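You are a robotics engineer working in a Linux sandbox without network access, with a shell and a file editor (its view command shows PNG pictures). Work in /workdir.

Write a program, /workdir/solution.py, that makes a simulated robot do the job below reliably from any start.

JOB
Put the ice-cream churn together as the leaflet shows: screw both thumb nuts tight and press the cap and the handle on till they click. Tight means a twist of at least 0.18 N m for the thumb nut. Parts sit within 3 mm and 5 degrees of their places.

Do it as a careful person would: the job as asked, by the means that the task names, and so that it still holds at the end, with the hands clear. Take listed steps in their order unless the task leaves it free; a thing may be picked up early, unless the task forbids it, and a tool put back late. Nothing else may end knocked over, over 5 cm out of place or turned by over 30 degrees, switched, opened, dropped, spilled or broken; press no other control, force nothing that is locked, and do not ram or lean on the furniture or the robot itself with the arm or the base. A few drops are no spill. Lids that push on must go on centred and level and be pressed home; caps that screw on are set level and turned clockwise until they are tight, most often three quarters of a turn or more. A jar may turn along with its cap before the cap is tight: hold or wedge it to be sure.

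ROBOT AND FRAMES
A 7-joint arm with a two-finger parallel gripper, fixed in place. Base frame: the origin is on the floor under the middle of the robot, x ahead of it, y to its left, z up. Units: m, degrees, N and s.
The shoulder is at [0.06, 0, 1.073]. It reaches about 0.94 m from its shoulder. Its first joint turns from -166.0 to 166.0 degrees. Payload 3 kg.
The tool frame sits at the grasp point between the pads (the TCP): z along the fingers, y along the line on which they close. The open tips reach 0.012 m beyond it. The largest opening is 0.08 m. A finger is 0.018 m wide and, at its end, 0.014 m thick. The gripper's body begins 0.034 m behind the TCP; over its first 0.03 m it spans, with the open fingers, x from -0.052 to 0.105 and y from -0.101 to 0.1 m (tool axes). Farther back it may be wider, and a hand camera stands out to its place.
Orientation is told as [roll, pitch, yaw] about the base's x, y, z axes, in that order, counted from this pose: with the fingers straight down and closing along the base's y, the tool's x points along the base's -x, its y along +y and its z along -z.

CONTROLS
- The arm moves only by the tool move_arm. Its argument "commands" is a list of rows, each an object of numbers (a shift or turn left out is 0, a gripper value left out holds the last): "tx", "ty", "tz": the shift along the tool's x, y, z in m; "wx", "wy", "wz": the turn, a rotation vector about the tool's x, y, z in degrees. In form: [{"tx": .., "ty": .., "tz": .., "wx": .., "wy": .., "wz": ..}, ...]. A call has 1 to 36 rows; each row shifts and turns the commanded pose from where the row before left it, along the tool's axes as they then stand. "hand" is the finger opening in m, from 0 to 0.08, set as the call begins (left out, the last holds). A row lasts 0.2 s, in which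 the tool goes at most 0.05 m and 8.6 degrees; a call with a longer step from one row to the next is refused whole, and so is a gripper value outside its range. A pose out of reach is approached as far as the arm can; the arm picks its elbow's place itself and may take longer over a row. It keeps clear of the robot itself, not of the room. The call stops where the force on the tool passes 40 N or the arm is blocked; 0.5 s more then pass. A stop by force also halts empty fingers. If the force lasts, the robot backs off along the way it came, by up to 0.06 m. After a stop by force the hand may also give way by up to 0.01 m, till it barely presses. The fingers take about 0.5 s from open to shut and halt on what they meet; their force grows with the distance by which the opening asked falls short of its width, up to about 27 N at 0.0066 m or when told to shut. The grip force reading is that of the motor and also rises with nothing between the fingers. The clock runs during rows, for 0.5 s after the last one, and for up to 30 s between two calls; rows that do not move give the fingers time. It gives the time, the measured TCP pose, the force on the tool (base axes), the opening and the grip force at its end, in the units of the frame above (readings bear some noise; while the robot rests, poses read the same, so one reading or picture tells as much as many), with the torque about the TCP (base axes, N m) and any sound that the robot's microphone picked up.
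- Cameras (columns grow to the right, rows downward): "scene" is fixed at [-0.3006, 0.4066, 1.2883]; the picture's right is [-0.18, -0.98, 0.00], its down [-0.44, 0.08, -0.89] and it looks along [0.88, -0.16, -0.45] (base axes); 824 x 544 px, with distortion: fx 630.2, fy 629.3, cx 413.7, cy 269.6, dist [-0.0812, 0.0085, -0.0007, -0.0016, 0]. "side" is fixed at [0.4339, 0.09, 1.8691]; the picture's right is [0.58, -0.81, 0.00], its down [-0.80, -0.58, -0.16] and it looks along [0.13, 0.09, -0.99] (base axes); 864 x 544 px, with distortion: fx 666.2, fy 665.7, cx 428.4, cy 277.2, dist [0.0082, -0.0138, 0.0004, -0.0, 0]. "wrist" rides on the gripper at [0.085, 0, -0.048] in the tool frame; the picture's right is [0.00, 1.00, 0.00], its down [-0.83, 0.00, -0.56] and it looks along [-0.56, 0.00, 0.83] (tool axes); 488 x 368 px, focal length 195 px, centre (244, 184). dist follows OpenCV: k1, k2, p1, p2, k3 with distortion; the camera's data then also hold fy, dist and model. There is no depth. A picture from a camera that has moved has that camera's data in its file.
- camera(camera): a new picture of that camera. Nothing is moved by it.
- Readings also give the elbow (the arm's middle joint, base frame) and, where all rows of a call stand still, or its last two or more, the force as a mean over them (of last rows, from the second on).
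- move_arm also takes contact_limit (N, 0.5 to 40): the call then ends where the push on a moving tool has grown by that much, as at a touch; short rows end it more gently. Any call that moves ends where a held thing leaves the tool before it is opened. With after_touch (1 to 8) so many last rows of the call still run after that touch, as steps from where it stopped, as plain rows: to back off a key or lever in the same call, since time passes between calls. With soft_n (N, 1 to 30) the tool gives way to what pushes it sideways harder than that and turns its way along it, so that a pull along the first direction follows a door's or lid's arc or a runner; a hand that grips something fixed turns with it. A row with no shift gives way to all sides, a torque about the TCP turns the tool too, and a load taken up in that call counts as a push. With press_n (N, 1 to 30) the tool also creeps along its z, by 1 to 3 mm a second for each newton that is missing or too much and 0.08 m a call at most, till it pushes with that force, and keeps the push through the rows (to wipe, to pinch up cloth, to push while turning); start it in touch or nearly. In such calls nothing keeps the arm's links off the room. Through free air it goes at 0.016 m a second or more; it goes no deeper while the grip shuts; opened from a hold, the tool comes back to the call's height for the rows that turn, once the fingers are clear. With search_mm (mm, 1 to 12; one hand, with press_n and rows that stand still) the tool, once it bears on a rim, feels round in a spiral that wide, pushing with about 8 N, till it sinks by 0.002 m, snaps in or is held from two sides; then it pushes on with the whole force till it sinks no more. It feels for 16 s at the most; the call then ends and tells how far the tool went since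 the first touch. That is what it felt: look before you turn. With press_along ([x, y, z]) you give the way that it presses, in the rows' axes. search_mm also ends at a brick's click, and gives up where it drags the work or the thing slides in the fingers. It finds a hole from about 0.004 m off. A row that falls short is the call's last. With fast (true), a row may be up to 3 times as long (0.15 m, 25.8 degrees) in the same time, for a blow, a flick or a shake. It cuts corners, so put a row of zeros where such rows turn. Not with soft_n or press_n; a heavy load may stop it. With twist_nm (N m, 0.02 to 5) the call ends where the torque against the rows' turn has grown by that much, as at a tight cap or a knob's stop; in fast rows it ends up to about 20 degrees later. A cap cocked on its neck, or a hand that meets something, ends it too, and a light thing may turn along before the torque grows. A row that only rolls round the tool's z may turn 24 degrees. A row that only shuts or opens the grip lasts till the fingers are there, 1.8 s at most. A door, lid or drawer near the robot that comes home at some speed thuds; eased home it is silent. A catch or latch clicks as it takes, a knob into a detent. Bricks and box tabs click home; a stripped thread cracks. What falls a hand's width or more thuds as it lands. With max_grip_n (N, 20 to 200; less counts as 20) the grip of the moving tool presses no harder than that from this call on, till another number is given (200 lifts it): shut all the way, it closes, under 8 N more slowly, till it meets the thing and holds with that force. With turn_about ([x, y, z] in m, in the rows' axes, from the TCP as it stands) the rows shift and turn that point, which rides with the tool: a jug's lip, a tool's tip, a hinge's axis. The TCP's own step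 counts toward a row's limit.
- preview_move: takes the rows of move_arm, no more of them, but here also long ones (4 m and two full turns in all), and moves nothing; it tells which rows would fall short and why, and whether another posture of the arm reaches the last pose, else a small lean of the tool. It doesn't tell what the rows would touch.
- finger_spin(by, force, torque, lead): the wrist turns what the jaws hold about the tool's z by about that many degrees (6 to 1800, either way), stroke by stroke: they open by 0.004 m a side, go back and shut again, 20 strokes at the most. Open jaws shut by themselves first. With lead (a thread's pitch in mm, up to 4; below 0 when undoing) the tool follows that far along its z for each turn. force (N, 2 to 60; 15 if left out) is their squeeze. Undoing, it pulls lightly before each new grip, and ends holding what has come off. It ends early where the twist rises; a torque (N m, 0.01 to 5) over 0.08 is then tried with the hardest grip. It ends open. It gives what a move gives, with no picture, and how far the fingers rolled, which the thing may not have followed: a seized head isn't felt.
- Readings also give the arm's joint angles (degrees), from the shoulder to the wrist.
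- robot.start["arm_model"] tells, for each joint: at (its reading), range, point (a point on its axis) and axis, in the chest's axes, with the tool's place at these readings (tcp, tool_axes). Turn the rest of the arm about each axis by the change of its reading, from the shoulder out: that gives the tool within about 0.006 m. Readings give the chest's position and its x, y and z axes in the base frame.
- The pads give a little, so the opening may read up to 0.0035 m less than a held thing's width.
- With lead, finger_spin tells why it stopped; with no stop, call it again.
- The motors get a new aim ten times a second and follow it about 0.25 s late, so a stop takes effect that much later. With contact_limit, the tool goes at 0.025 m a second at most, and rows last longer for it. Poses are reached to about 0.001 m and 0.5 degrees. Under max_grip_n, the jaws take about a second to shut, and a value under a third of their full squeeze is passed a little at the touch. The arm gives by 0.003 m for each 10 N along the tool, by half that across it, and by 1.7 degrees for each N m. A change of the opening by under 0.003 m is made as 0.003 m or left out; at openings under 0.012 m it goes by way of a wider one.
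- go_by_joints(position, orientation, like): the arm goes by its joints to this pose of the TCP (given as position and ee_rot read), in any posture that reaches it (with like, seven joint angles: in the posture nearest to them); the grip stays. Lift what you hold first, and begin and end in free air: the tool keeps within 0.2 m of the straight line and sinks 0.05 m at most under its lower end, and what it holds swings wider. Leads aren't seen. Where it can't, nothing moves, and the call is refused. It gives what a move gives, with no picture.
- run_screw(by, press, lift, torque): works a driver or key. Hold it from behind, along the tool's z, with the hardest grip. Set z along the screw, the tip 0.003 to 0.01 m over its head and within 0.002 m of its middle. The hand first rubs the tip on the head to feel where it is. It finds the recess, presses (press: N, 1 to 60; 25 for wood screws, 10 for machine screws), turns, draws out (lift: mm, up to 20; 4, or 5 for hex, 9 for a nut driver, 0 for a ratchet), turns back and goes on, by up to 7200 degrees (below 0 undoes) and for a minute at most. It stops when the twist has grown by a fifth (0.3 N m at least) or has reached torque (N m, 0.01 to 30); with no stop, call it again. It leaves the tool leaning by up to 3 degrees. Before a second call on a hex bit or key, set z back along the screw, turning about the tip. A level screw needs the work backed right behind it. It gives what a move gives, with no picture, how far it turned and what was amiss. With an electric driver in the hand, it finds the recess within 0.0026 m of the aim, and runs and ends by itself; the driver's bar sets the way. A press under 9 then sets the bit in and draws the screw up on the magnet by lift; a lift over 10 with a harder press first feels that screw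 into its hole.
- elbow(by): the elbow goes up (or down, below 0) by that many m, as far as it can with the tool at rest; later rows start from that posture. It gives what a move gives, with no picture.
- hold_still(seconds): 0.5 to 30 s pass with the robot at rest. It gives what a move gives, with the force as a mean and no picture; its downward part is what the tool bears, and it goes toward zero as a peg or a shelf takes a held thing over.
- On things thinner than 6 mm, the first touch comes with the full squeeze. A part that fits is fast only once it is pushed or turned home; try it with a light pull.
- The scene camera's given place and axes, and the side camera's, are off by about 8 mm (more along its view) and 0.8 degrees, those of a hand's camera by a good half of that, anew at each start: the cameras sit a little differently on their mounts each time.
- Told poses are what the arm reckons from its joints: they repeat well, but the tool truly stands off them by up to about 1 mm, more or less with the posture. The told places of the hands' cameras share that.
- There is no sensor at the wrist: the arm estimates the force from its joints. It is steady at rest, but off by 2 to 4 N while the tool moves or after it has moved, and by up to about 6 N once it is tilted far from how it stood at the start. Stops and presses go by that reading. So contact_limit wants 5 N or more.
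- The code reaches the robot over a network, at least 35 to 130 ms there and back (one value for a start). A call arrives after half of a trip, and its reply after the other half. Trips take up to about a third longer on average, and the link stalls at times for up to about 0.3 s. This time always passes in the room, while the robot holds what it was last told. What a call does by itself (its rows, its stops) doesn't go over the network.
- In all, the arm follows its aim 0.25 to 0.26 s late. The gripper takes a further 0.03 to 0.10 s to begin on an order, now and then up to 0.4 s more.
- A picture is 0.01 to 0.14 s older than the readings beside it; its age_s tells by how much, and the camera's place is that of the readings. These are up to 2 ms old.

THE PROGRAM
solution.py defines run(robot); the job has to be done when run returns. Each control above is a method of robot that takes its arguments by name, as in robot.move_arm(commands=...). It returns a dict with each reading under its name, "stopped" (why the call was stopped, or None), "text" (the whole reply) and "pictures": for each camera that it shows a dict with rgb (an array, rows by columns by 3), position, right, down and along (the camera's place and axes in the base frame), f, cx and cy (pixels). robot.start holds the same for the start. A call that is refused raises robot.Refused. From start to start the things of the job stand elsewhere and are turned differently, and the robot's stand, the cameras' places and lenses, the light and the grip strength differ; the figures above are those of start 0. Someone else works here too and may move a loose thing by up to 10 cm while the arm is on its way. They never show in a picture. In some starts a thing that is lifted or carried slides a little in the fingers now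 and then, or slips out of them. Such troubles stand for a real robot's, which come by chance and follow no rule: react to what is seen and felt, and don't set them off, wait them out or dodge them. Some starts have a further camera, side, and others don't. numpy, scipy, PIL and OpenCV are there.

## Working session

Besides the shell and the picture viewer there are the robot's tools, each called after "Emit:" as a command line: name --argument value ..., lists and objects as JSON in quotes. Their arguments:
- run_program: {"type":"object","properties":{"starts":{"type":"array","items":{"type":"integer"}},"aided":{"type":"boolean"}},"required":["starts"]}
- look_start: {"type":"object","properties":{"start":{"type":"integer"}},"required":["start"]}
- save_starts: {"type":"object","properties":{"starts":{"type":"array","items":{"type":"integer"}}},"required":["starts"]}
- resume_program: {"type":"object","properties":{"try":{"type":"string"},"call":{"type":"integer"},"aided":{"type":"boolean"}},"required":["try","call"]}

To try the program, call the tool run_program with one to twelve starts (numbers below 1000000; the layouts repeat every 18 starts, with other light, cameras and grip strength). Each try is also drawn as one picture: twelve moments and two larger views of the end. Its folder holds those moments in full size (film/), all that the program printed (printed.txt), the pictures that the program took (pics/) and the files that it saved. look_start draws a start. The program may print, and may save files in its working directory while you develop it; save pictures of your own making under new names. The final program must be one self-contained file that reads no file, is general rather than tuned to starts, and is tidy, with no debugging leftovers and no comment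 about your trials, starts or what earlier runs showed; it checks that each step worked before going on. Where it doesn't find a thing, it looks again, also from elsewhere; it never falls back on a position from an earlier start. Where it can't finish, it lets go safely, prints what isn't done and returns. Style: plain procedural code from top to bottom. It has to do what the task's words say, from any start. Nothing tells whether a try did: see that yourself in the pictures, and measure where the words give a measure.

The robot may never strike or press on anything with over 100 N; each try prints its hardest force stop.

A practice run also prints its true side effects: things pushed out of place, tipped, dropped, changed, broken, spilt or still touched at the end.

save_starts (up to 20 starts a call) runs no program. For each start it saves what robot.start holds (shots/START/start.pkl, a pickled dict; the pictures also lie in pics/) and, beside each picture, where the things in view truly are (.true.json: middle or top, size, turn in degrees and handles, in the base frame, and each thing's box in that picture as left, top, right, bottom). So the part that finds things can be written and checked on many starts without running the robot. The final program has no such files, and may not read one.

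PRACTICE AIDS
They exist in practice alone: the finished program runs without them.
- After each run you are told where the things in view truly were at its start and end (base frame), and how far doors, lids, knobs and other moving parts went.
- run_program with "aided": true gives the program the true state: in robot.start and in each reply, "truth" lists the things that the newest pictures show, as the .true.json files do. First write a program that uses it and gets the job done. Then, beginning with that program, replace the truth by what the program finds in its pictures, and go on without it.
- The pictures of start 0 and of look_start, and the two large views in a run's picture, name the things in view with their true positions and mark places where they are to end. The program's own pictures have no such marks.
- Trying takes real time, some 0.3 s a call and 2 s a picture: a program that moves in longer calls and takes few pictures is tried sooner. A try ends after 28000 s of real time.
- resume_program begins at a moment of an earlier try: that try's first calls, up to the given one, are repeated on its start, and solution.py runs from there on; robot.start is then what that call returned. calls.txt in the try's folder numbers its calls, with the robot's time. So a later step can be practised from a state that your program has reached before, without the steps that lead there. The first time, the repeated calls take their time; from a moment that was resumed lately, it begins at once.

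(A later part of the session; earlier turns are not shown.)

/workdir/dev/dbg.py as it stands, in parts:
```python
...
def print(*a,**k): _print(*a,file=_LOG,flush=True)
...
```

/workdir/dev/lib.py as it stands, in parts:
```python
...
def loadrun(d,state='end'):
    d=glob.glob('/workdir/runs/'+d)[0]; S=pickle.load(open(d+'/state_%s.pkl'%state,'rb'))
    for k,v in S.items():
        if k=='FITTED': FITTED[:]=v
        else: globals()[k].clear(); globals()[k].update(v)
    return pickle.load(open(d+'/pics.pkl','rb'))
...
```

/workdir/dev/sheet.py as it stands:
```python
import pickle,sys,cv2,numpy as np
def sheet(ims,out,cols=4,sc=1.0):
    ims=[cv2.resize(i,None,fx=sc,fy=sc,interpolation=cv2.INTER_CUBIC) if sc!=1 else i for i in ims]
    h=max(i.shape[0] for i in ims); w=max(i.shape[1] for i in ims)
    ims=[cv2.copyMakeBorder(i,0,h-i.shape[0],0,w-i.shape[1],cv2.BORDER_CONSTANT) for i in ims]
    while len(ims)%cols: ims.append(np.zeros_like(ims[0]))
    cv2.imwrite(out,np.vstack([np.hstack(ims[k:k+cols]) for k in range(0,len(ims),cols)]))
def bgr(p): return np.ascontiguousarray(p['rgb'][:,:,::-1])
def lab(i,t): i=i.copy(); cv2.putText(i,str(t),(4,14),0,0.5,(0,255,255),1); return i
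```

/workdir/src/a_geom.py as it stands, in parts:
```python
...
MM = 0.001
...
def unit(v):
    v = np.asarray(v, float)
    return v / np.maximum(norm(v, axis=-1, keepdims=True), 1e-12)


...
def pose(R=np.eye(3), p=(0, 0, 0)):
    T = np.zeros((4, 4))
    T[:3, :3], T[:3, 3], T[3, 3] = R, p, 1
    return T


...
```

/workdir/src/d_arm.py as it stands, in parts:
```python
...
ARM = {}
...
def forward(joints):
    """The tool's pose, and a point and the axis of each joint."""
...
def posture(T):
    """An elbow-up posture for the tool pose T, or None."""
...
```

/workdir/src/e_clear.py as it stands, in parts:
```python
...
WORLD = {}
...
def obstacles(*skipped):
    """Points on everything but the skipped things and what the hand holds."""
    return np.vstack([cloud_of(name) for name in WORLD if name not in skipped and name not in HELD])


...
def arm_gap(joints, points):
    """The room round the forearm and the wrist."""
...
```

```bash
cd /workdir; cat src/j_steps.py; cat dev/dbg.py; cat dev/x8.py
```

```text
# ---------------------------------------------------------------- moving a part

def still_held():
    return NOW["width"] > 1.5 * MM


def follow_grip(name, view):
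    """See whether the held part has slid down or swung between the pads, and note how it sits."""
    if not still_held():
        raise Trouble("it slipped out of the fingers")
    kind, tool, grip = kind_of(name), view["tool"], HELD[name]
    axis, others = tool[:3, 1], neighbours(name, tool @ grip)
    down = unit(np.cross(axis, np.cross(axis, UP)))
    arm = tool[:3, :3] @ apply(grip, SHAPES[kind]["middle"])
    sight, small = unit(tool[:3, 3] + arm - view["T"][:3, 3]), kind in SMALL
    freedom, swings = np.array([[*down, 0, 0, 0]]), (0,)
    end_on = small and abs(sight @ (tool @ grip)[:3, 2]) > 0.9
    if abs(np.cross(arm, down) @ axis) > 8 * MM and not end_on:
        freedom, swings = np.vstack([freedom, [*np.cross(axis, arm), *axis]]), (0, 8, -8, 16, -16)
    options = []
    for slide, swung in product(np.arange(0, min(SHAPES[kind]["high"][2] / 2, 0.016), 3 * MM), swings):
        guess = shifted(tool @ pose(about(Y, swung)) @ grip, slide * down)
        T, score = fit(kind, guess, [view], (3, 2, 1.5), freedom, others, down)
        change = inv(tool) @ T @ inv(grip)
        slid, swung = tool[:3, :3] @ change[:3, 3] @ down, angle(change[:3, 2], UP)
        slipped = slid > 1.3 * MM or swung > 2.5
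        options.append((score - 5 * abs(slid) - 0.006 * swung - 0.02 * slipped, score, slipped, T))
    _, score, slipped, T = max(options, key=lambda option: option[0])
    change = inv(tool) @ T @ inv(grip)  #D
    log("  in hand %.2f slid %.1f swung %.1f" % (score, tool[:3, :3] @ change[:3, 3] @ down * 1000, np.degrees(rotvec_of(change[:3, :3])[1])), "w%.1f" % (NOW["width"] * 1000), "believed", versus(name, tool @ grip))  #D
    if score < (0.23 if small else 0.12):
        raise Trouble("it is not seen in the fingers")
    slipped = slipped and not (small and sight @ down > 0.94)
    if slipped:
        HELD[name] = inv(tool) @ T
        log("  SLIPPED")  #D
    return slipped


def refit_grip(name, view):
    """Find how a part sits in the hand after the shutting fingers have turned it."""
    T = view["tool"] @ HELD[name]
    fits = [fit(kind_of(name), T @ pose(p=shift * MM * X), [view], (10, 6, 4, 2.5, 1.5))
            for shift in (-12, -6, 0, 6, 12)]
    HELD[name] = inv(view["tool"]) @ max(fits, key=lambda f: f[1])[0]
    log("  refit", [round(f[1], 2) for f in fits], versus(name, view["tool"] @ HELD[name]))  #D


def pick(robot, name, plan):
    """Take the part as planned and lift it."""
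    kind, take, lying = kind_of(name), plan["take"], WORLD[name]
    set_hand(robot, plan["opening"])
    travel(robot, back(take, APPROACH))
    T, score = fit(kind, lying, [snap(robot)], (2.5, 1.5), SLIDING, neighbours(name, lying))
    log("  before", score, T[:3, 3] - WORLD[name][:3, 3])  #D
    if score < 0.2 or norm((T - lying)[:3, 3]) > 2 * MM:
        raise Trouble("it is no longer where it was")
    go(robot, back(take, 0.03), 0.005, contact_limit=8)
    go(robot, take, 0.002, contact_limit=8)
    set_hand(robot, 0.0)
    miss = (inv(take) @ NOW["tool"])[:3, 3]
    log("  shut", miss, state())  #D
    taken = still_held() and abs(NOW["width"] - plan["width"]) < 3 * MM
    if taken and in_churn(name):
        taken = move(robot, shifted(NOW["tool"], 6 * MM * UP), MM, contact_limit=10)
    if not taken:
        set_hand(robot, plan["opening"])
        raise Trouble("it could not be taken")
    MISSED.pop(name, None)
    HELD[name], WORLD[name] = shifted(plan["grip"], -miss * [1, 0, 1]), take @ plan["grip"]
    go(robot, shifted(take, 0.015 * UP), 0.003)
    go(robot, shifted(take, plan["lift"] * UP), 0.008)
    view = snap(robot)
    if kind in SKEWS and angle(lying[:3, 1], WORLD[name][:3, 1]) > 5:
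        refit_grip(name, view)
    follow_grip(name, view)


def lower(robot, name, goal, slack):
    """Feed the held part down until it bears; where it catches, try a little to each side."""
    rings = [(0, 1), (0.8, 5), (1.6, 8)] + [(2.4, 12)] * (name == "dasher")
    nudges = [pose(p=p) for radius, count in rings for p in circle(radius * MM, 0, count)]
    if name == "crank":
        nudges[1:1] = [pose(about(UP, twist)) for twist in (5, -5, 10, -10)]

    def height():
        return (NOW["tool"] @ HELD[name] - goal)[2, 3]

    for count, nudge in enumerate(nudges):
        if count:
            free = height() + 3 * MM
            go(robot, shifted(NOW["tool"], 3 * MM * UP))
            go(robot, shifted(goal @ nudge @ inv(HELD[name]), free * UP))
        move(robot, shifted(goal @ nudge @ inv(HELD[name]), -7 * MM * UP), MM, contact_limit=6)
        log("  lowered", count, (NOW["tool"] @ HELD[name] - goal)[:3, 3], state())  #D
        if height() > slack or not still_held():
            follow_grip(name, snap(robot))
        if height() < -6 * MM:
            raise Trouble("nothing was felt under it")
        if height() < slack:
            return
    if name not in ("can", "dasher") or height() > 0.02:
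        raise Trouble("it did not go home")


def press(robot, name):
    """Push down ever harder, until the part clicks."""
    start = NOW["tool"]
    for force in (10, 15, 20, 25, 30):
        note(robot.move_arm(commands=[{}] * 10, press_n=force, press_along=(-start[2, :3]).tolist()))
        log("  pressed", force, NOW["tool"][:3, 3] - start[:3, 3], state())  #D
        if any("snap" in sound or "click" in sound for sound in HEARD):
            return FAST.add(name)
        if (start - NOW["tool"])[2, 3] > 0.015:
            return


def release(robot, name, opening):
    WORLD[name] = NOW["tool"] @ HELD.pop(name)
    set_hand(robot, opening)
    go(robot, back(NOW["tool"], 0.015), 0.003)
    go(robot, back(NOW["tool"], APPROACH - 0.015), 0.01)


def deliver(robot, name, goal, rise, opening):
    """Carry the held part over its goal, lower it and let it go."""
    over = shifted(goal, rise * UP)
    into_churn = goal[2, 3] > ROOM["table"] + 0.012 and norm((goal - WORLD["tub"])[:2, 3]) < 0.11
    travel(robot, over @ inv(HELD[name]))
    for _ in range(3):
        go(robot, over @ inv(HELD[name]))
        view = snap(robot)
        if not follow_grip(name, view):
            break
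    if into_churn:
        T, score = fit_tub([view], (3, 2, 1.5))
        log("  hover tub", score, T[:3, 3] - WORLD["tub"][:3, 3], versus("tub", WORLD["tub"]))  #D
        if score < 0.15 or norm((T - WORLD["tub"])[:3, 3]) > 2 * MM:
            raise Trouble("the tub is no longer where it was")
    lower(robot, name, goal, (SEATS[name][4] if into_churn else 6 if name == "dasher" else 20) * MM)
    if into_churn and name == "cap":
        press(robot, name)
    release(robot, name, opening)


def carry(robot, name, plan):
    """Move the part as planned; one that can't be left at its goal is set down in the open."""
    try:
        pick(robot, name, plan)
        deliver(robot, name, plan["goal"], plan["rise"], plan["release"])
    except Trouble as trouble:
        log("  carry:", trouble, state())  #D
        if name in HELD and still_held():
            off = (NOW["tool"] @ HELD[name] - plan["goal"])[:3, 3]
            if norm(off[:2]) < 0.01 and off[2] < plan["rise"]:
                go(robot, shifted(NOW["tool"], (plan["rise"] - off[2]) * UP), 0.003)
            returning = WORLD[name], plan["lift"], plan["opening"]
            deliver(robot, name, *(plan_setting_down(name) or returning))
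        raise


def let_go(robot):
    """Set down what the hand still holds, and draw back; a part that fell is to be sought anew."""
    for name in list(HELD):
        if still_held():
            floor = shifted(NOW["tool"], (ROOM["table"] - NOW["tool"][2, 3]) * UP)
            move(robot, floor, 2 * MM, contact_limit=6)
            set_hand(robot, min(NOW["width"] + 0.012, 0.08))
            WORLD[name] = NOW["tool"] @ HELD.pop(name)
        elif norm((NOW["tool"] @ HELD.pop(name) - seat_of(name))[:2, 3]) < 0.012:
            WORLD[name] = seat_of(name)
        else:
            del WORLD[name]
    move(robot, back(NOW["tool"], 0.03), 0.005, contact_limit=8)


# ---------------------------------------------------------------- the assembly

# name: (the part it is centred on, x and z of its place on the tub, the height it is lowered from,
#        the height under which it has entered), mm
SEATS = {
    "can": ("tub", 0, 14, 110, 4),
    "dasher": ("can", 0, 18, 120, 8),
    "lid": ("can", 0, 118.5, 95, 4.5),
    "bridge": ("tub", 0, 151.9, 62, 8),
    "nut 1": ("tub", 98, 164, 20, 3),
    "nut 2": ("tub", -98, 164, 20, 3),
    "bush": ("bridge", 0, 153.8, 60, 4),
    "crank": ("bush", 0, 175.3, 38, 7),
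    "cap": ("bush", 0, 194.5, 20, 4.5),
    "handle": ("crank", 61, 185, 30, 8),
}
THREAD = 7 * MM
FAST = set()
SET_ASIDE = set()


def top_of(name):
    return apply(WORLD[name], SHAPES[kind_of(name)]["high"] * UP)


def askew(name):
    """By how many degrees the part is turned from the line of the bridge."""
    return wrap(heading(WORLD[name][:3, 0]) - heading(WORLD["tub"][:3, 0]), 180)


def seat_of(name):
    """The pose that the part is to end in."""
    base, x, z = SEATS[name][:3]
    if name == "handle":
        return WORLD[base] @ pose(p=[PIN_X, 0, 10 * MM])
    T = WORLD["tub"] @ pose(about(UP, askew("dasher") if name == "crank" else 0), [x * MM, 0, z * MM])
    return shifted(T, (top_of(base) - top_of("tub")) * [1, 1, 0])


def height_over_seat(name):
    """How far the part stands over its place; infinite if it is beside it, tilted or turned."""
    kind, T, seat = kind_of(name), WORLD[name], seat_of(name)
    off = T[:3, 3] - seat[:3, 3]
    if kind != "crank":
        off = middle_of(name) - apply(seat, SHAPES[kind]["middle"])
    yaw = wrap(heading(T[:3, 0]) - heading(seat[:3, 0]), 180 if kind == "bridge" else 360)
    log("  off seat", name, off, angle(T[:3, 2], seat[:3, 2]), float(yaw))  #D
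    turned = abs(yaw) > {"dasher": 3, "bridge": 3, "crank": 25}.get(kind, 360)
    tilted = angle(T[:3, 2], seat[:3, 2]) > (3 if SHAPES[kind]["size"] > 0.1 else 6)
    return np.inf if norm(off[:2]) > 3 * MM or tilted or turned else off[2]


def loose_near(name):
    """The parts still to be fitted that lie close to the named one, nearest first."""
    gaps = {other: norm(cloud_of(other) - middle_of(name), axis=1).min()
            for other in SEATS if other != name and other not in FITTED}
    return [other for other in sorted(gaps, key=gaps.get) if gaps[other] < 0.15]


def make_room(robot, name):
    """Set aside the nearest loose part that can be taken, or else drag the named one clear."""
    for other in loose_near(name):
        if other != "dasher" and (other, name) not in SET_ASIDE:
            SET_ASIDE.add((other, name))
            measure(robot, other)
            plan = plan_restanding(other, 0.04)
            if plan:
                log("plan", other, "aside", desc(plan["take"]), "->", desc(plan["goal"]))  #D
                return carry(robot, other, plan)
    drag = None if in_churn(name) else plan_drag(name)
    if not drag:
        raise Trouble("it can't be taken where it lies")
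    opening, start, end = drag
    log("plan", name, "drag", opening, desc(start), "->", desc(end))  #D
    set_hand(robot, opening)
    travel(robot, back(start, APPROACH))
    go(robot, start, 0.002, contact_limit=8)
    move(robot, shifted(start, -9 * MM * UP), MM, contact_limit=5)
    log("  touched", (NOW["tool"] - start)[:3, 3], state())  #D
    move(robot, shifted(NOW["tool"], (end - start)[:3, 3]), 0.003,
         press_n=5, press_along=(-start[2, :3]).tolist())
    log("  dragged", (NOW["tool"] - start)[:3, 3], state())  #D
    WORLD[name] = shifted(WORLD[name], (NOW["tool"] - start)[:3, 3] * [1, 1, 0])
    go(robot, back(NOW["tool"], APPROACH), 0.005)


def fetch(robot, name):
    """Bring the part to its place, or first stand it where a grip for that can be had."""
    kind, seat, rise = kind_of(name), seat_of(name), SEATS[name][3] * MM
    if kind == "nut":
        seat = shifted(seat, THREAD * UP)
    lift = max(seat[2, 3] + rise - WORLD[name][2, 3], 0.02) if in_churn(name) else 0.04
    spins = range(0, 360, 30) if SHAPES[kind]["round"] else (0, 180) if kind == "bridge" else (0,)
    options = grip_options(name, GRIPS[kind], STEEPEST[kind])
    plan = plan_move(name, options, lift, [[spun(seat, spin) for spin in spins]], rise)
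    if not plan:
        log("restanding")  #D
        DEAD_ENDS.setdefault(name, []).append(WORLD[name])
        plan = plan_restanding(name, lift)
    if not plan:
        return make_room(robot, name)
    log("plan", name, round(float(plan["cost"]), 1), desc(plan["take"]), "->", desc(plan["goal"] @ inv(plan["grip"])), plan["grip"][:3, 3], "goal tilt %.0f" % angle(plan["goal"][:3, 2], UP))  #D
    FAST.discard(name)
    HEARD.clear()
    carry(robot, name, plan)


def screw_down(robot, name):
    """Turn the nut until it is tight; one that was tight too early is first undone a little."""
    tool = upright_hand(top_of(name) - MM * UP, 0.042, name)
    lowest = seat_of(name)[2, 3] + 14.5 * MM
    set_hand(robot, 0.042)
    travel(robot, back(tool, 0.03))
    go(robot, tool, 0.002, contact_limit=8)
    if name in FAST:
        FAST.discard(name)
        note(robot.finger_spin(by=-360, force=60, lead=-1.25))
    for _ in range(6):
        reply = note(robot.finger_spin(by=720, force=60, torque=0.3, lead=1.25))
        log("  spun", reply["fingers rolled"], NOW["tool"][:3, 3] - seat_of(name)[:3, 3], state()[:90])  #D
        if "torque asked for" in (reply["stopped"] or ""):
            FAST.add(name)
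            break
        if NOW["tool"][2, 3] < lowest:
            go(robot, shifted(NOW["tool"], (lowest + MM - NOW["tool"][2, 3]) * UP))
    WORLD[name] = seat_of(name)
    go(robot, back(NOW["tool"], 0.04), 0.008)


def press_home(robot, name):
    """Push on the part with the shut fingertips until it clicks."""
    tool = upright_hand(top_of(name) + 0.014 * UP, 0.0, name)
    set_hand(robot, 0.0)
    travel(robot, back(tool, 0.02))
    go(robot, tool, 0.004, contact_limit=8)
    press(robot, name)
    go(robot, back(tool, 0.03), 0.005)


def straighten_crank(robot):
    """Where the crank has got turned from the line of the bridge, set it back by its hub."""
    for _ in range(3):
        measure(robot, "crank")
        log("  crank askew", float(askew("crank")))  #D
        if abs(askew("crank")) < 2.5:
            return
        hub = apply(WORLD["crank"], 15 * MM * UP)
        sides = heading(WORLD["crank"][:3, 0]), heading(-WORLD["crank"][:3, 0])
        tool = upright_hand(hub, 0.04, "crank", sides)
        set_hand(robot, 0.04)
        travel(robot, back(tool, APPROACH))
        go(robot, tool, 0.002, contact_limit=8)
        set_hand(robot, 0.0)
        go(robot, tool @ pose(about(UP, askew("crank"))), degrees=2)
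        change = NOW["tool"] @ inv(tool)
        for name in {"crank", "handle"} & set(FITTED):
            WORLD[name] = change @ WORLD[name]
        set_hand(robot, 0.04)
        go(robot, back(NOW["tool"], APPROACH), 0.005)
        set_hand(robot, 0.08)


def install(robot, name):
    """Look at the part and do what is still missing, until it sits fast at its place."""
    fasten = {"nut": screw_down, "cap": press_home, "handle": press_home}.get(kind_of(name))
    troubles = 0
    for _ in range(14):
        try:
            set_hand(robot, 0.08)
            for lost in set(SEATS) - set(WORLD) - {name}:
                measure(robot, lost)
            if troubles > 1 and name in WORLD:
                for other in loose_near(name):
                    measure(robot, other)
            measure(robot, name)
            if troubles and not in_churn(name):
                measure(robot, SEATS[name][0])
            height = height_over_seat(name)
            if height < 2 * MM and (name in FAST or not fasten):
                return
            if fasten and height < THREAD + 3 * MM:
                fasten(robot, name)
            else:
                fetch(robot, name)
            troubles = 0
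        except (Trouble, robot.Refused) as trouble:
            print("%s: %s; trying again" % (name, trouble))
            log("TROUBLE", state())  #D
            troubles += 1
            let_go(robot)
    raise Trouble("the %s could not be fitted" % name)


def run(robot):
    learn_arm(robot.start)
    try:
        survey(robot)
        save("survey")  #D
        assemble(robot)
        print("The churn is put together.")
    except (Trouble, robot.Refused) as trouble:
        missing = [name for name in SEATS if name not in FITTED] or ["the last check of the crank"]
        print("Stopped: %s. Not done: %s." % (trouble, ", ".join(missing)))
    move(robot, shifted(NOW["tool"], 0.05 * UP), 0.01, contact_limit=8)


def assemble(robot):
    for name in SEATS:
        if name in FITTED: continue  #D
        install(robot, name)
        FITTED.append(name)
        if name in ("cap", "handle"):
            straighten_crank(robot)
        save(name)  #D

# ---- dev helpers
import pickle, os, time, traceback
np.set_printoptions(precision=2,suppress=True,linewidth=170)
NAMES={'churn tub':'tub','churn can':'can','churn dasher':'dasher','can lid':'lid','churn bridge':'bridge','white bush':'bush','red crank':'crank','thumb nut':'nut','shaft cap':'cap','crank handle':'handle','crank board':'wide board','dasher board':'narrow board','leaflet':'leaflet'}
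_LOG=open('log.txt','w'); _print=print
def print(*a,**k): _print(*a,file=_LOG,flush=True)
PICS=[]; TRUTH={}; T00=time.process_time(); CALLS=[0]
def snap(robot):
    note(robot.hold_still(seconds=0.5))
    r=robot.camera(camera="wrist"); p=r["pictures"]["wrist"]
    PICS.append(dict(pic=p,tool=NOW['tool'].copy(),width=NOW['width'],truth=r.get('truth'),world={k:v.copy() for k,v in WORLD.items()},held=dict(HELD),mount=MOUNT['error'].copy()))
    seen={}
    for t in r.get('truth') or []: seen.setdefault(NAMES.get(t['name']),[]).append(t)
    for k,ts in seen.items():
        old=TRUTH.get(k,[])
        if k=='nut' and len(ts)==1 and old:
            far=[o for o in old if norm(np.subtract(o['centre'],ts[0]['centre']))>0.02]; ts=ts+far[-1:]
        elif k and k!='nut' and old and k not in HELD and ts[0]['centre'][2]>old[0]['centre'][2]-0.015 and norm(np.subtract(old[0]['centre'],ts[0]['centre']))>0.004: print('      truth: %s moved'%k,old[0]['centre'],'->',ts[0]['centre'])
        TRUTH[k]=ts
    return make_view(p, NOW["tool"], NOW["width"])
def desc(T): return '%s t%.1f h%.0f y%.1f'%((T[:3,3]*1000).round(1),angle(T[:3,2],UP),heading(T[:3,2]),heading(T[:3,0]))
def versus(name,T):
    k=kind_of(name); m=apply(T,SHAPES[k]['middle'])
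    if k not in TRUTH: return ''
    t=min(TRUTH[k],key=lambda t:norm(m-t['centre']))
    return '| err %s true t%s y%s'%(((m-t['centre'])*1000).round(1),t['tilt'],t['yaw'])
def log(tag,*a,name=None,T=None):
    out=[]
    for x in a:
        if isinstance(x,np.ndarray) and x.shape==(4,4): out.append(desc(x))
        elif isinstance(x,np.ndarray): out.append(str((x*1000).round(1)))
        elif isinstance(x,float): out.append('%.2f'%x)
        else: out.append(str(x))
    if name:
        T=WORLD.get(name) if T is None else T
        if T is not None: out+=[desc(T),versus(name,T)]
    print('[%.0f c%.0f p%d]'%(NOW['reply']['time'],time.process_time()-T00,len(PICS)-1),tag,name or '',*out,flush=True)
def save(tag):
    pickle.dump(dict(WORLD=WORLD,HELD=HELD,ROOM=ROOM,MOUNT=MOUNT,ARM=ARM,FITTED=FITTED,FAST=FAST,NOW={k:v for k,v in NOW.items() if k!='reply'}),open('state_%s.pkl'%tag.replace(' ',''),'wb'))
    print('saved',tag,'t=',NOW['reply']['time'])
def restore(robot,path):
    for k,v in pickle.load(open(path,'rb')).items():
        if k=='FITTED': FITTED[:]=v
        else: globals()[k].update(v)
    note(robot.hold_still(seconds=0.5))
def state():
    r=NOW['reply']; extra=[l for l in r['text'].split('\n') if not l.startswith(('time','position','ee_rot','wrist_force','torque','gripper_','joint angles','elbow','chest','truth','joints allow','stopped in','mean f'))]
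    return 'F%s w%.1f %s %s'%(r['wrist_force'],r['gripper_width']*1000,(r['stopped'] or '')[:70],extra or '')
_run=globals().get('run')
def run(robot):
    try: (globals().get('xrun') or _run)(robot)
    except Exception: print(traceback.format_exc()); _print(traceback.format_exc()[-300:])
    finally:
        pickle.dump(PICS,open('pics.pkl','wb')); save('end')
CASES={331:('037_start74','can','dasher',47),574:('037_start87','lid','bridge',71)}
def xrun(robot):
    d,st,name,i=CASES[int(robot.start['time'])]
    restore(robot,'/workdir/runs/%s/state_%s.pkl'%(d,st))
    WORLD.update(pickle.load(open('/workdir/runs/%s/pics.pkl'%d,'rb'))[i+1]['world'])
    if name=='bridge': SET_ASIDE.update((o,name) for o in SEATS)
    install(robot,name); print('INSTALLED',name)
```

```bash
cd /workdir; ls runs/042_start87; cut -c1-220 runs/042_start87/log.txt | head -120; cat dev/lib.py; cat dev/sl.sh
```

```text
calls.txt
film
film.png
log.txt
pics
pics.pkl
printed.txt
solution.py
state_end.pkl
[593 c3 p2] measured bridge 0.59 [868.3 327.7 739.2] t0.1 h-140 y-55.3 | err [ 0.3  1.7 -0.8] true t0 y125.0
[593 c3 p2]   off seat  bridge [ 323.4 -104.  -152. ] 0.12 -14.53
[593 c6 p2] restanding 
[593 c65 p2] plan  bridge drag 0 [846.  378.4 770.1] t135.0 h75 y75.0 -> [768.1 423.4 770.1] t135.0 h75 y75.0
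[636 c66 p2]   touched  [-5.2 -6.2 -2.9] F[1.6, 0.0, -1.2] w0.0  ['out of reach, approached as far as the arm can: row 13 (row 13: the arm is stretched; short by 0.003 m and 0.0 degrees)']
[643 c66 p2]   dragged  [-78.8  37.7  -3.3] F[0.8, 0.2, -2.3] w0.0  ['the forearm leant on something, up to 25 N']
      truth: tub moved [0.545, 0.43, 0.829] -> [0.54, 0.434, 0.829]
      truth: can moved [0.545, 0.431, 0.81] -> [0.539, 0.435, 0.81]
      truth: dasher moved [0.545, 0.431, 0.851] -> [0.539, 0.435, 0.851]
      truth: lid moved [0.545, 0.431, 0.872] -> [0.54, 0.435, 0.872]
      truth: bridge moved [0.868, 0.326, 0.746] -> [0.8, 0.366, 0.746]
[671 c70 p5] measured bridge 0.22 [796.6 365.7 755.5] t83.4 h-141 y-51.1 | err [-8.1 -4.1 10.2] true t0 y129.0
[671 c90 p5] searched bridge 0.55 [800.3 367.9 739.4] t0.0 h125 y-51.1 | err [ 0.3  1.9 -0.6] true t0 y129.0
[671 c90 p5]   off seat  bridge [ 255.4  -63.8 -151.7] 0.01 -10.32
[671 c95 p5] restanding 
[671 c150 p5] plan  bridge drag 0 [785.5 370.9 769.4] t165.0 h90 y90.0 -> [756.  376.1 769.4] t165.0 h90 y90.0
[712 c150 p5]   touched  [ 0.3 -0.1 -3.8] F[0.1, 1.1, 0.7] w0.0 stopped in row 9: the force on the tool changed by as much as was aske 
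[715 c150 p5]   dragged  [-28.5   5.5  -3.7] F[2.1, -0.5, 5.7] w0.0  
      truth: bridge moved [0.8, 0.366, 0.746] -> [0.784, 0.371, 0.746]
[735 c153 p8] measured bridge 0.56 [783.8 372.2 739.4] t0.2 h87 y-51.2 | err [-0.2  1.2 -0.6] true t0 y129.0
[735 c153 p8]   off seat  bridge [ 238.9  -59.5 -151.7] 0.21 -10.50
[735 c157 p8] restanding 
[735 c167 p8] plan  bridge 12.00 [761.1 399.7 755.3] t175.0 h-14 y-11.2 -> [281.8 576.1 765. ] t175.0 h-0 y-0.0 [34.3 -0.  19. ] goal tilt 0
[755 c167 p9]   before  0.67 [-1.1  0.2  0. ]
[760 c167 p9]   carry:  the hand was stopped: stopped in row 16: the force on the tool changed by as much as was asked; the commanded pose now lies on the row's line, as far along as the tool got F[0.5, -0.2, -0.2] w65.9
bridge: the hand was stopped: stopped in row 16: the force on the tool changed by as much as was asked; the commanded pose now lies on the row's line, as far along as the tool got; trying again
[760 c167 p9] TROUBLE  F[0.5, -0.2, -0.2] w65.9 stopped in row 16: the force on the tool changed by as much as was ask 
[779 c171 p12] measured bridge 0.56 [784.  372.6 739.4] t0.1 h14 y-51.2 | err [ 0.   1.6 -0.6] true t0 y129.0
[800 c174 p15] tub tub 0.55 [539.8 435.4 739.2] t0.0 h0 y-41.3 | err [-0.2  1.4 -1.2] true t0 y-41.0
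[800 c174 p15]   off seat  bridge [ 244.3  -62.8 -151.7] 0.11 -9.84
[800 c178 p15] restanding 
[800 c185 p15] plan  bridge 8.40 [770.2 389.2 755.3] t170.1 h-37 y-36.1 -> [296.  576.1 764.9] t170.0 h-0 y-0.0 [18.5 -0.  19.4] goal tilt 0
[816 c185 p16]   before  0.72 [-0.2  0.3  0. ]
[823 c185 p16]   shut  [ 0.7 -0.8 -1.2] F[1.7, 1.8, 2.8] w37.8  ['the forearm leant on something, up to 9 N']
[827 c186 p17]   refit  [0.62, 0.62, 0.67, 0.65, 0.65] | err [-0.9  1.8  0.5] true t1 y143.0
[827 c186 p17]   in hand 0.64 slid -0.0 swung -0.0  w37.8 believed | err [-0.9  1.8  0.5] true t1 y143.0
[837 c187 p18]   in hand 0.49 slid 1.3 swung -0.2  w37.8 believed | err [-1.9  1.5  0.4] true t3 y-180.0
[844 c187 p18]   lowered  0 [0.4 0.2 2.1] F[1.6, -0.3, -1.3] w37.8 stopped in row 32: the force on the tool changed by as much as was ask 
[866 c190 p21] measured bridge 0.53 [319.2 576.3 749.5] t0.2 h-120 y-0.0 | err [-0.8  1.3 -0.5] true t0 y-180.0
[866 c190 p21]   off seat  bridge [-220.6  140.9 -141.6] 0.25 41.28
[866 c191 p21] plan  bridge 2.30 [354.2 576.3 762.6] t179.8 h60 y180.0 -> [566.1 412.3 904.1] t180.0 h0 y138.7 [35.  0. 13.] goal tilt 0
[879 c191 p22]   before  0.64 [-0.1 -0.3  0. ]
[886 c191 p22]   shut  [-0.2 -0.1  0.5] F[0.6, 0.8, -0.6] w37.8  
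[890 c191 p23]   in hand 0.45 slid -0.6 swung 0.1  w37.8 believed | err [-0.5  0.9 -0.8] true t0 y-180.0
[897 c192 p24]   in hand 0.56 slid 0.1 swung -0.3  w37.8 believed | err [-0.1  1.  -0.5] true t0 y139.0
[897 c192 p24]   hover tub  0.66 [-0.6 -1.1  0. ] | err [-0.2  2.4 -1.2] true t0 y-42.0
[907 c192 p24]   lowered  0 [-0.7 -0.3 23.2] F[0.8, -0.7, -1.3] w37.8 stopped in row 7: the force on the tool changed by as much as was aske 
[908 c193 p25]   in hand 0.56 slid -0.2 swung -1.4  w37.8 believed | err [0.2 1.  1.4] true t2 y139.0
[912 c193 p25]   lowered  1 [ 1.  -0.3 24.1] F[1.2, -0.8, -0.2] w37.8 stopped in row 7: the force on the tool changed by as much as was aske 
[913 c193 p26]   in hand 0.65 slid 0.1 swung -1.6  w37.8 believed | err [-0.3  1.1  1.2] true t2 y139.0
[918 c193 p26]   lowered  2 [ 0.8  0.3 24. ] F[1.1, -0.5, 0.1] w37.8 stopped in row 8: the force on the tool changed by as much as was aske 
[918 c193 p27]   in hand 0.64 slid 0.1 swung -1.5  w37.8 believed | err [-0.4  0.7  1.1] true t2 y139.0
[923 c193 p27]   lowered  3 [ 0.   0.3 24.2] F[1.4, 0.1, -1.1] w37.8 stopped in row 8: the force on the tool changed by as much as was aske 
[924 c194 p28]   in hand 0.61 slid -0.1 swung -1.5  w37.8 believed | err [-0.2  0.8  0.4] true t2 y139.0
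[927 c194 p28]   lowered  4 [-0.2  0.5 24.5] F[1.6, -0.2, -2.1] w37.8 stopped in row 6: the force on the tool changed by as much as was aske 
[928 c194 p29]   in hand 0.59 slid -0.4 swung -1.5  w37.8 believed | err [-0.3  0.9  0.7] true t2 y139.0
[933 c194 p29]   lowered  5 [-0.7 -0.5 22.7] F[-1.3, -0.6, -2.6] w37.8 stopped in row 8: the force on the tool changed by as much as was aske 
[934 c194 p30]   in hand 0.69 slid 0.0 swung -1.8  w37.8 believed | err [0.1 1.  1. ] true t2 y139.0
[938 c194 p30]   lowered  6 [ 0.3 -1.7 23.1] F[0.1, -0.9, -2.9] w37.8 stopped in row 6: the force on the tool changed by as much as was aske 
[939 c195 p31]   in hand 0.65 slid 0.2 swung -1.8  w37.8 believed | err [0.2 0.8 0.6] true t2 y139.0
[942 c195 p31]   lowered  7 [ 1.5 -0.1 24. ] F[1.1, -0.7, -1.8] w37.8 stopped in row 6: the force on the tool changed by as much as was aske 
[944 c195 p32]   in hand 0.61 slid -0.1 swung -1.6  w37.8 believed | err [0.2 0.3 1.1] true t2 y139.0
[948 c195 p32]   lowered  8 [ 1.   1.3 24. ] F[0.0, 0.3, -1.2] w37.8 stopped in row 8: the force on the tool changed by as much as was aske 
[949 c196 p33]   in hand 0.69 slid -0.0 swung -1.9  w37.8 believed | err [-0.2  0.8  1.2] true t2 y139.0
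[953 c196 p33]   lowered  9 [ 0.5  1.2 24.4] F[0.3, -1.4, -1.5] w37.8 stopped in row 7: the force on the tool changed by as much as was aske 
[954 c196 p34]   in hand 0.65 slid 0.1 swung -1.9  w37.8 believed | err [-0.5  0.9  0.6] true t2 y139.0
[958 c196 p34]   lowered  10 [ 0.3  1.4 24.8] F[3.6, -1.8, -2.1] w37.8 stopped in row 8: the force on the tool changed by as much as was aske 
[959 c197 p35]   in hand 0.68 slid 0.1 swung -1.9  w37.8 believed | err [0.  0.8 0.8] true t2 y139.0
[963 c197 p35]   lowered  11 [-1.5 -0.1 25.7] F[3.0, -1.1, -2.8] w37.8 stopped in row 7: the force on the tool changed by as much as was aske 
[964 c197 p36]   in hand 0.63 slid 0.1 swung -1.9  w37.8 believed | err [-0.7  0.1  0.9] true t1 y139.0
[973 c197 p36]   lowered  12 [-2.2 -1.4  1.2] F[1.6, 0.3, -0.3] w37.8 stopped in row 32: the force on the tool changed by as much as was ask 
[992 c199 p39] tub tub 0.58 [539.  435.4 739.2] t0.0 h0 y-41.6 | err [-0.   1.4 -1.2] true t0 y-42.0
[992 c200 p39] measured bridge 0.60 [538.  435.  891.6] t0.3 h55 y-41.6 | err [ 0.   1.  -0.4] true t0 y138.0
[992 c200 p39]   off seat  bridge [-1.  -0.4  0.5] 0.34 -0.03
INSTALLED bridge
saved end t= 991.9
import os,sys,glob,json,pickle,time; sys.path.insert(0,'/workdir/dev')
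from sheet import *
for _f in sorted(glob.glob('/workdir/src/*.py')): exec(compile(open(_f).read(),_f,'exec'),globals())
np.set_printoptions(precision=2,suppress=True,linewidth=170)
NAMES={'churn tub':'tub','churn can':'can','churn dasher':'dasher','can lid':'lid','churn bridge':'bridge','white bush':'bush','red crank':'crank','thumb nut':'nut','shaft cap':'cap','crank handle':'handle','crank board':'wide board','dasher board':'narrow board','leaflet':'leaflet'}
SURVEYS={int(f.split('start')[1].split('/')[0]):f for f in sorted(glob.glob('/workdir/runs/00[67]_start*/pics.pkl'))}
def load(i):
    D=pickle.load(open(SURVEYS[i],'rb')); MOUNT['error']=np.eye(4); learn_arm(D['start'])
    V=[dict(make_view(q['pic'],pose(q['R'],q['pos']),q['width']),tag=q['tag']) for q in D['pics']]
    tr={}
    for q in D['pics']:
        for t in q['truth']: tr[(NAMES.get(t['name']),tuple(t['centre']))]=t
    return V,[(k[0],t) for k,t in tr.items()]
def draw(items,view,size=300,pad=1.3,others=(),whole=False):
    uv=np.vstack([project(view,apply(T,seen_edges(k,T,view,others)[0])) for k,T in items]+[np.zeros((0,2))])
    if whole:
        im=cv2.resize(bgr(view),None,fx=whole,fy=whole,interpolation=cv2.INTER_CUBIC); uv=(uv+.5)*whole-.5
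    else:
        b=project(view,apply(items[0][1],SHAPES[items[0][0]]['cloud']))
        c=(b.min(0)+b.max(0))/2; r=min(250,(b.max(0)-b.min(0)).max()/2*pad)
        k=size/(2*r); A=np.array([[k,0,size/2-k*c[0]],[0,k,size/2-k*c[1]]])
        im=cv2.warpAffine(bgr(view),A,(size,size),flags=cv2.INTER_CUBIC); uv=uv@A[:,:2].T+A[:,2]
    for u in uv: cv2.circle(im,(int(round(u[0])),int(round(u[1]))),1 if not whole else 0,(255,0,255),-1)
    return im
MOUNTS=pickle.load(open('/workdir/dev/mounts.pkl','rb'))
def loadc(i):
    V,tr=load(i); MOUNT['error']=MOUNTS[i]; [mounted(v) for v in V]; WORLD.clear(); HELD.clear(); return V,tr
def from_truth(k,t):
    R=about(UP,t['yaw'])
    if 'board' in k: return pose(R,t['centre'][:2]+[0.74])
    return pose(R,np.array(t['centre'])-R@SHAPES[k]['middle'])
def desc(T): return '%s tilt %.1f hd %.1f yaw %.1f'%(T[:3,3]*1000,angle(T[:3,2],UP),heading(T[:3,2]),heading(T[:3,0]))

def log(*a,**k): pass
def loadrun(d,state='end'):
    d=glob.glob('/workdir/runs/'+d)[0]; S=pickle.load(open(d+'/state_%s.pkl'%state,'rb'))
    for k,v in S.items():
        if k=='FITTED': FITTED[:]=v
        else: globals()[k].clear(); globals()[k].update(v)
    return pickle.load(open(d+'/pics.pkl','rb'))
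def V_(q): return make_view(q['pic'],q['tool'],q['width'])
def truth_of(P,name,T):
    k=kind_of(name); m=apply(T,SHAPES[k]['middle']); ts=[t for q in P for t in q['truth'] if NAMES.get(t['name'])==k]
    return min(ts,key=lambda t:norm(m-t['centre']))
#!/bin/sh
# short log of a run
sed -e 's/ c[0-9]* / /' -e 's/  */ /g' -e 's/F\[[^]]*\]//' -e 's/ h-\{0,1\}[0-9]* y/ y/g' /workdir/runs/$1*/log.txt | grep -v -e '\] tub tub' -e ' aloft ' -e '\] -> ' -e 'TROUBLE' -e 'hover tub' -e 'before' | cut -c1-${2:-150}
```

```bash
cd /workdir; grep -l "leant" runs/*/log.txt runs/*/printed.txt runs/*/calls.txt 2>/dev/null; grep -h "leant" runs/*/log.txt | cut -c1-300 | head -20; tail -5 runs/042_start87/calls.txt | cut -c1-400; cat runs/042_start87/printed.txt | head
```

```text
runs/042_start87/log.txt
[643 c66 p2]   dragged  [-78.8  37.7  -3.3] F[0.8, 0.2, -2.3] w0.0  ['the forearm leant on something, up to 25 N']
[823 c185 p16]   shut  [ 0.7 -0.8 -1.2] F[1.7, 1.8, 2.8] w37.8  ['the forearm leant on something, up to 9 N']
526 987.9 s camera
527 990.1 s go_by_joints
528 990.9 s move_arm
529 991.9 s hold_still
530 992.0 s camera
```

```bash
cd /workdir; ls runs/042_start87/film; sed -n 312,420p runs/042_start87/calls.txt | tr '\n' ';'
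```

```text
00_575s.png
01_625s.png
02_658s.png
03_702s.png
04_753s.png
05_793s.png
06_793s.png
07_835s.png
08_879s.png
09_926s.png
10_976s.png
11_992s.png
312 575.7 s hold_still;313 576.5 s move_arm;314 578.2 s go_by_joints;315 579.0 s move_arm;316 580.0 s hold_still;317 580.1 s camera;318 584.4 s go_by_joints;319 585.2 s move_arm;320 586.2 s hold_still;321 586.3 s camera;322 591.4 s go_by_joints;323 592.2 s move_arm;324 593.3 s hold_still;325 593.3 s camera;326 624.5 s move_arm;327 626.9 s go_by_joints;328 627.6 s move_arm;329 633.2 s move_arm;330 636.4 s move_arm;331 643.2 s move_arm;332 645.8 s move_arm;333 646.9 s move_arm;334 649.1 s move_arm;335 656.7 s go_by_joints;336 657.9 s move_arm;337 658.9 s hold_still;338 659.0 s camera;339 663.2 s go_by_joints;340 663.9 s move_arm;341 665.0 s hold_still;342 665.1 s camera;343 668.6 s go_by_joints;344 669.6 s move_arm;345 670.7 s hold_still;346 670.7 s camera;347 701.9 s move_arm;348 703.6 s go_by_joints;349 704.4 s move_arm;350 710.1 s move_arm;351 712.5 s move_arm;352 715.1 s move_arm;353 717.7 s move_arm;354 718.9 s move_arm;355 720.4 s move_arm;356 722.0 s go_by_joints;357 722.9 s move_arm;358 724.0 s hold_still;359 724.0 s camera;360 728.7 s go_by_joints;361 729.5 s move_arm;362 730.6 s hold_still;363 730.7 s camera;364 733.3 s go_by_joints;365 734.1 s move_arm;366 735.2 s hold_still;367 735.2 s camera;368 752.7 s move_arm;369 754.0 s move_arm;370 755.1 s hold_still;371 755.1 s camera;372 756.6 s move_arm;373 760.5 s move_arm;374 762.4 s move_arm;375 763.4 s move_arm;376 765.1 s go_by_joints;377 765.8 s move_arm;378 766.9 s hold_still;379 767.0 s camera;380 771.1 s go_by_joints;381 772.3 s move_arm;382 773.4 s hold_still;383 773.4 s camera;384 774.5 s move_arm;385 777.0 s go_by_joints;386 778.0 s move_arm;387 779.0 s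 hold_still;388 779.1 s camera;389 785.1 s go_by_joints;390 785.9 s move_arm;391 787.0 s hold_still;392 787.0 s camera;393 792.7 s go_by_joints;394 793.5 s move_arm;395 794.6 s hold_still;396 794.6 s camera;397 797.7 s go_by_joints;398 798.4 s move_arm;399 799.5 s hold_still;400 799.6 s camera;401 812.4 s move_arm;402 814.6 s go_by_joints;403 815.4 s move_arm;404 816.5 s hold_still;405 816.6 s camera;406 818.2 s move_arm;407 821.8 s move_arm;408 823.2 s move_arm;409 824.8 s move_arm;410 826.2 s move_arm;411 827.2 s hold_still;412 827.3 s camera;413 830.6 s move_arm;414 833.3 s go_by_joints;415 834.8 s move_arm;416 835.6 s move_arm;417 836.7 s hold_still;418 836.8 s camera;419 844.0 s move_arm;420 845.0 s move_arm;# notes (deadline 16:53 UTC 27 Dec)
```

View /workdir/runs/042_start87/film.png

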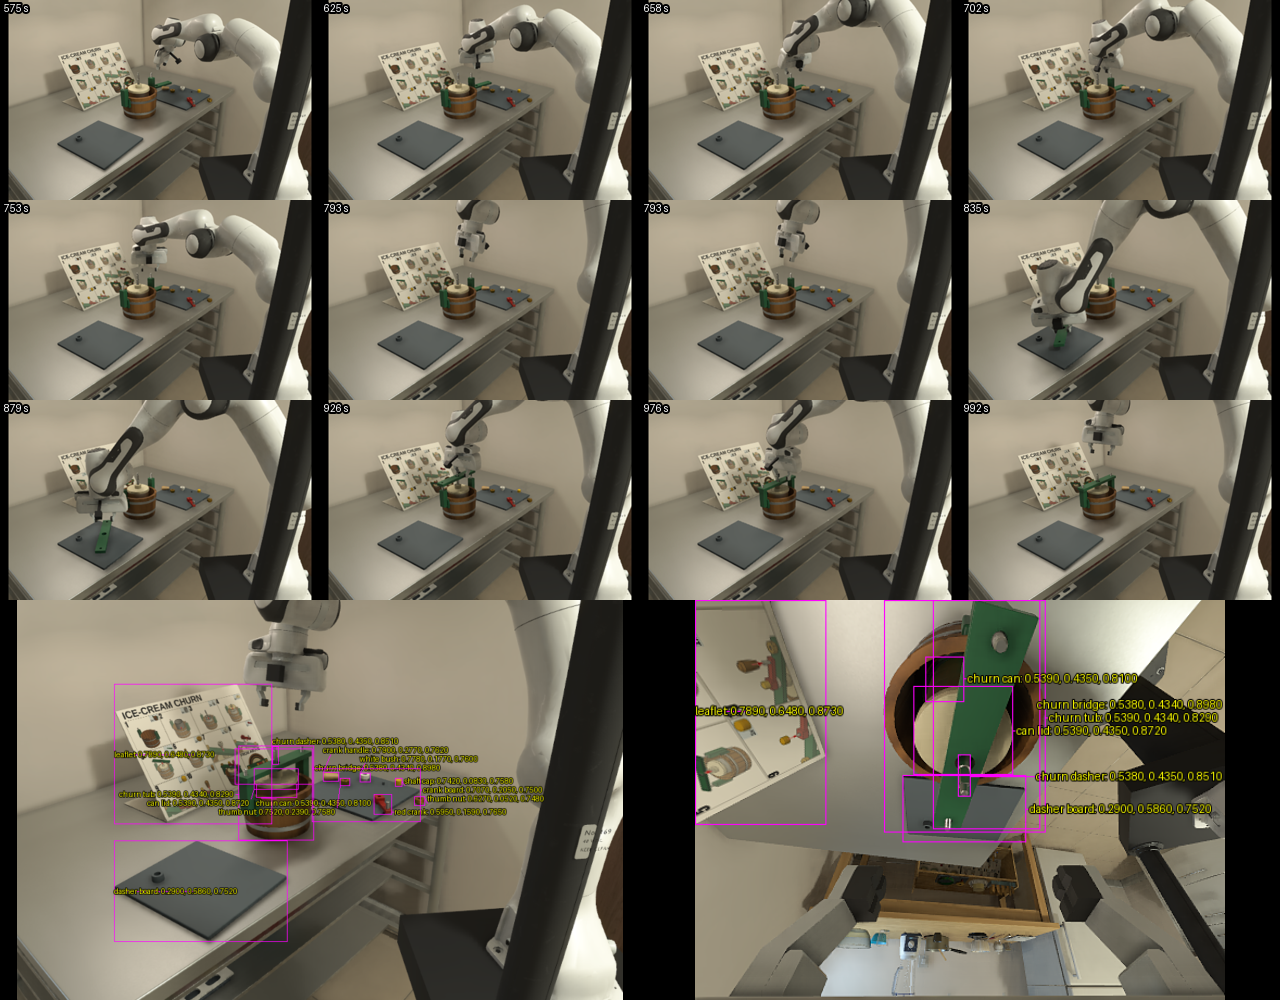

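```bash
cd /workdir; cat > dev/t_arm.py <<'E'
from lib import *
P=loadrun('042_start87','end')
WORLD.update(P[2]['world'])
pts=obstacles('bridge')
def tool_from(p,t,h,y):
    z=np.array([np.sin(np.radians(t))*np.cos(np.radians(h)),np.sin(np.radians(t))*np.sin(np.radians(h)),np.cos(np.radians(t))])
    x=np.array([np.cos(np.radians(y)),np.sin(np.radians(y)),0]); x[2]=-(x@z)/z[2]; x=unit(x)
    return pose(np.c_[x,np.cross(z,x),z],np.array(p)*MM)
print(ARM['point'],ARM['axis'],ARM['at'],ARM['tool'])
for nm,T in (('drag0',tool_from([846,378.4,770.1],135,75,75)),('drag1',tool_from([768.1,423.4,770.1],135,75,75)),('take',tool_from([770.2,389.2,755.3],170.1,-37,-36.1)),('take0',tool_from([761.1,399.7,755.3],175,-14,-11.2))):
    q=posture(T); print(nm,q,arm_gap(q,pts)*1000)
    _,o,a=forward(q); print(o[3],o[4],o[5],o[6],a[5])
    line=np.linspace(o[3],o[5],11); d=cdist(pts,line); print(d.min(0)*1000, pts[d.min(1).argmin()])
E
cd dev; OMP_NUM_THREADS=1 python3 t_arm.py
```

```text
[[ 0.06  0.    1.07]
 [ 0.06  0.    1.07]
 [-0.12  0.05  1.33]
 [-0.06  0.03  1.38]
 [ 0.31 -0.09  1.33]
 [ 0.31 -0.09  1.33]
 [ 0.4  -0.11  1.22]] [[ 0.    0.    1.  ]
 [ 0.28  0.96  0.  ]
 [-0.57  0.17  0.8 ]
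 [ 0.31  0.95  0.02]
 [ 0.9  -0.28 -0.32]
 [ 0.3   0.95 -0.  ]
 [ 0.   -0.   -1.  ]] [-16.2  -36.51  -2.11 145.38  -1.43  71.08 -17.52] [[-1.   -0.    0.    0.4 ]
 [-0.    1.   -0.   -0.11]
 [ 0.   -0.   -1.    1.12]
 [ 0.    0.    0.    1.  ]]Traceback (most recent call last):
  File "/workdir/dev/t_arm.py", line 11, in <module>
    q=posture(T); print(nm,q,arm_gap(q,pts)*1000)
                             ~~~~~~~^^^^^^^
  File "/workdir/src/e_clear.py", line 100, in arm_gap
    _, origins, axes = forward(joints)
                       ~~~~~~~^^^^^^^^
  File "/workdir/src/d_arm.py", line 29, in forward
    for p, a, change in zip(ARM["point"], ARM["axis"], np.radians(joints - ARM["at"])):
                                                                  ~~~~~~~^~~~~~~~~~~
TypeError: unsupported operand type(s) for -: 'NoneType' and 'float'
```

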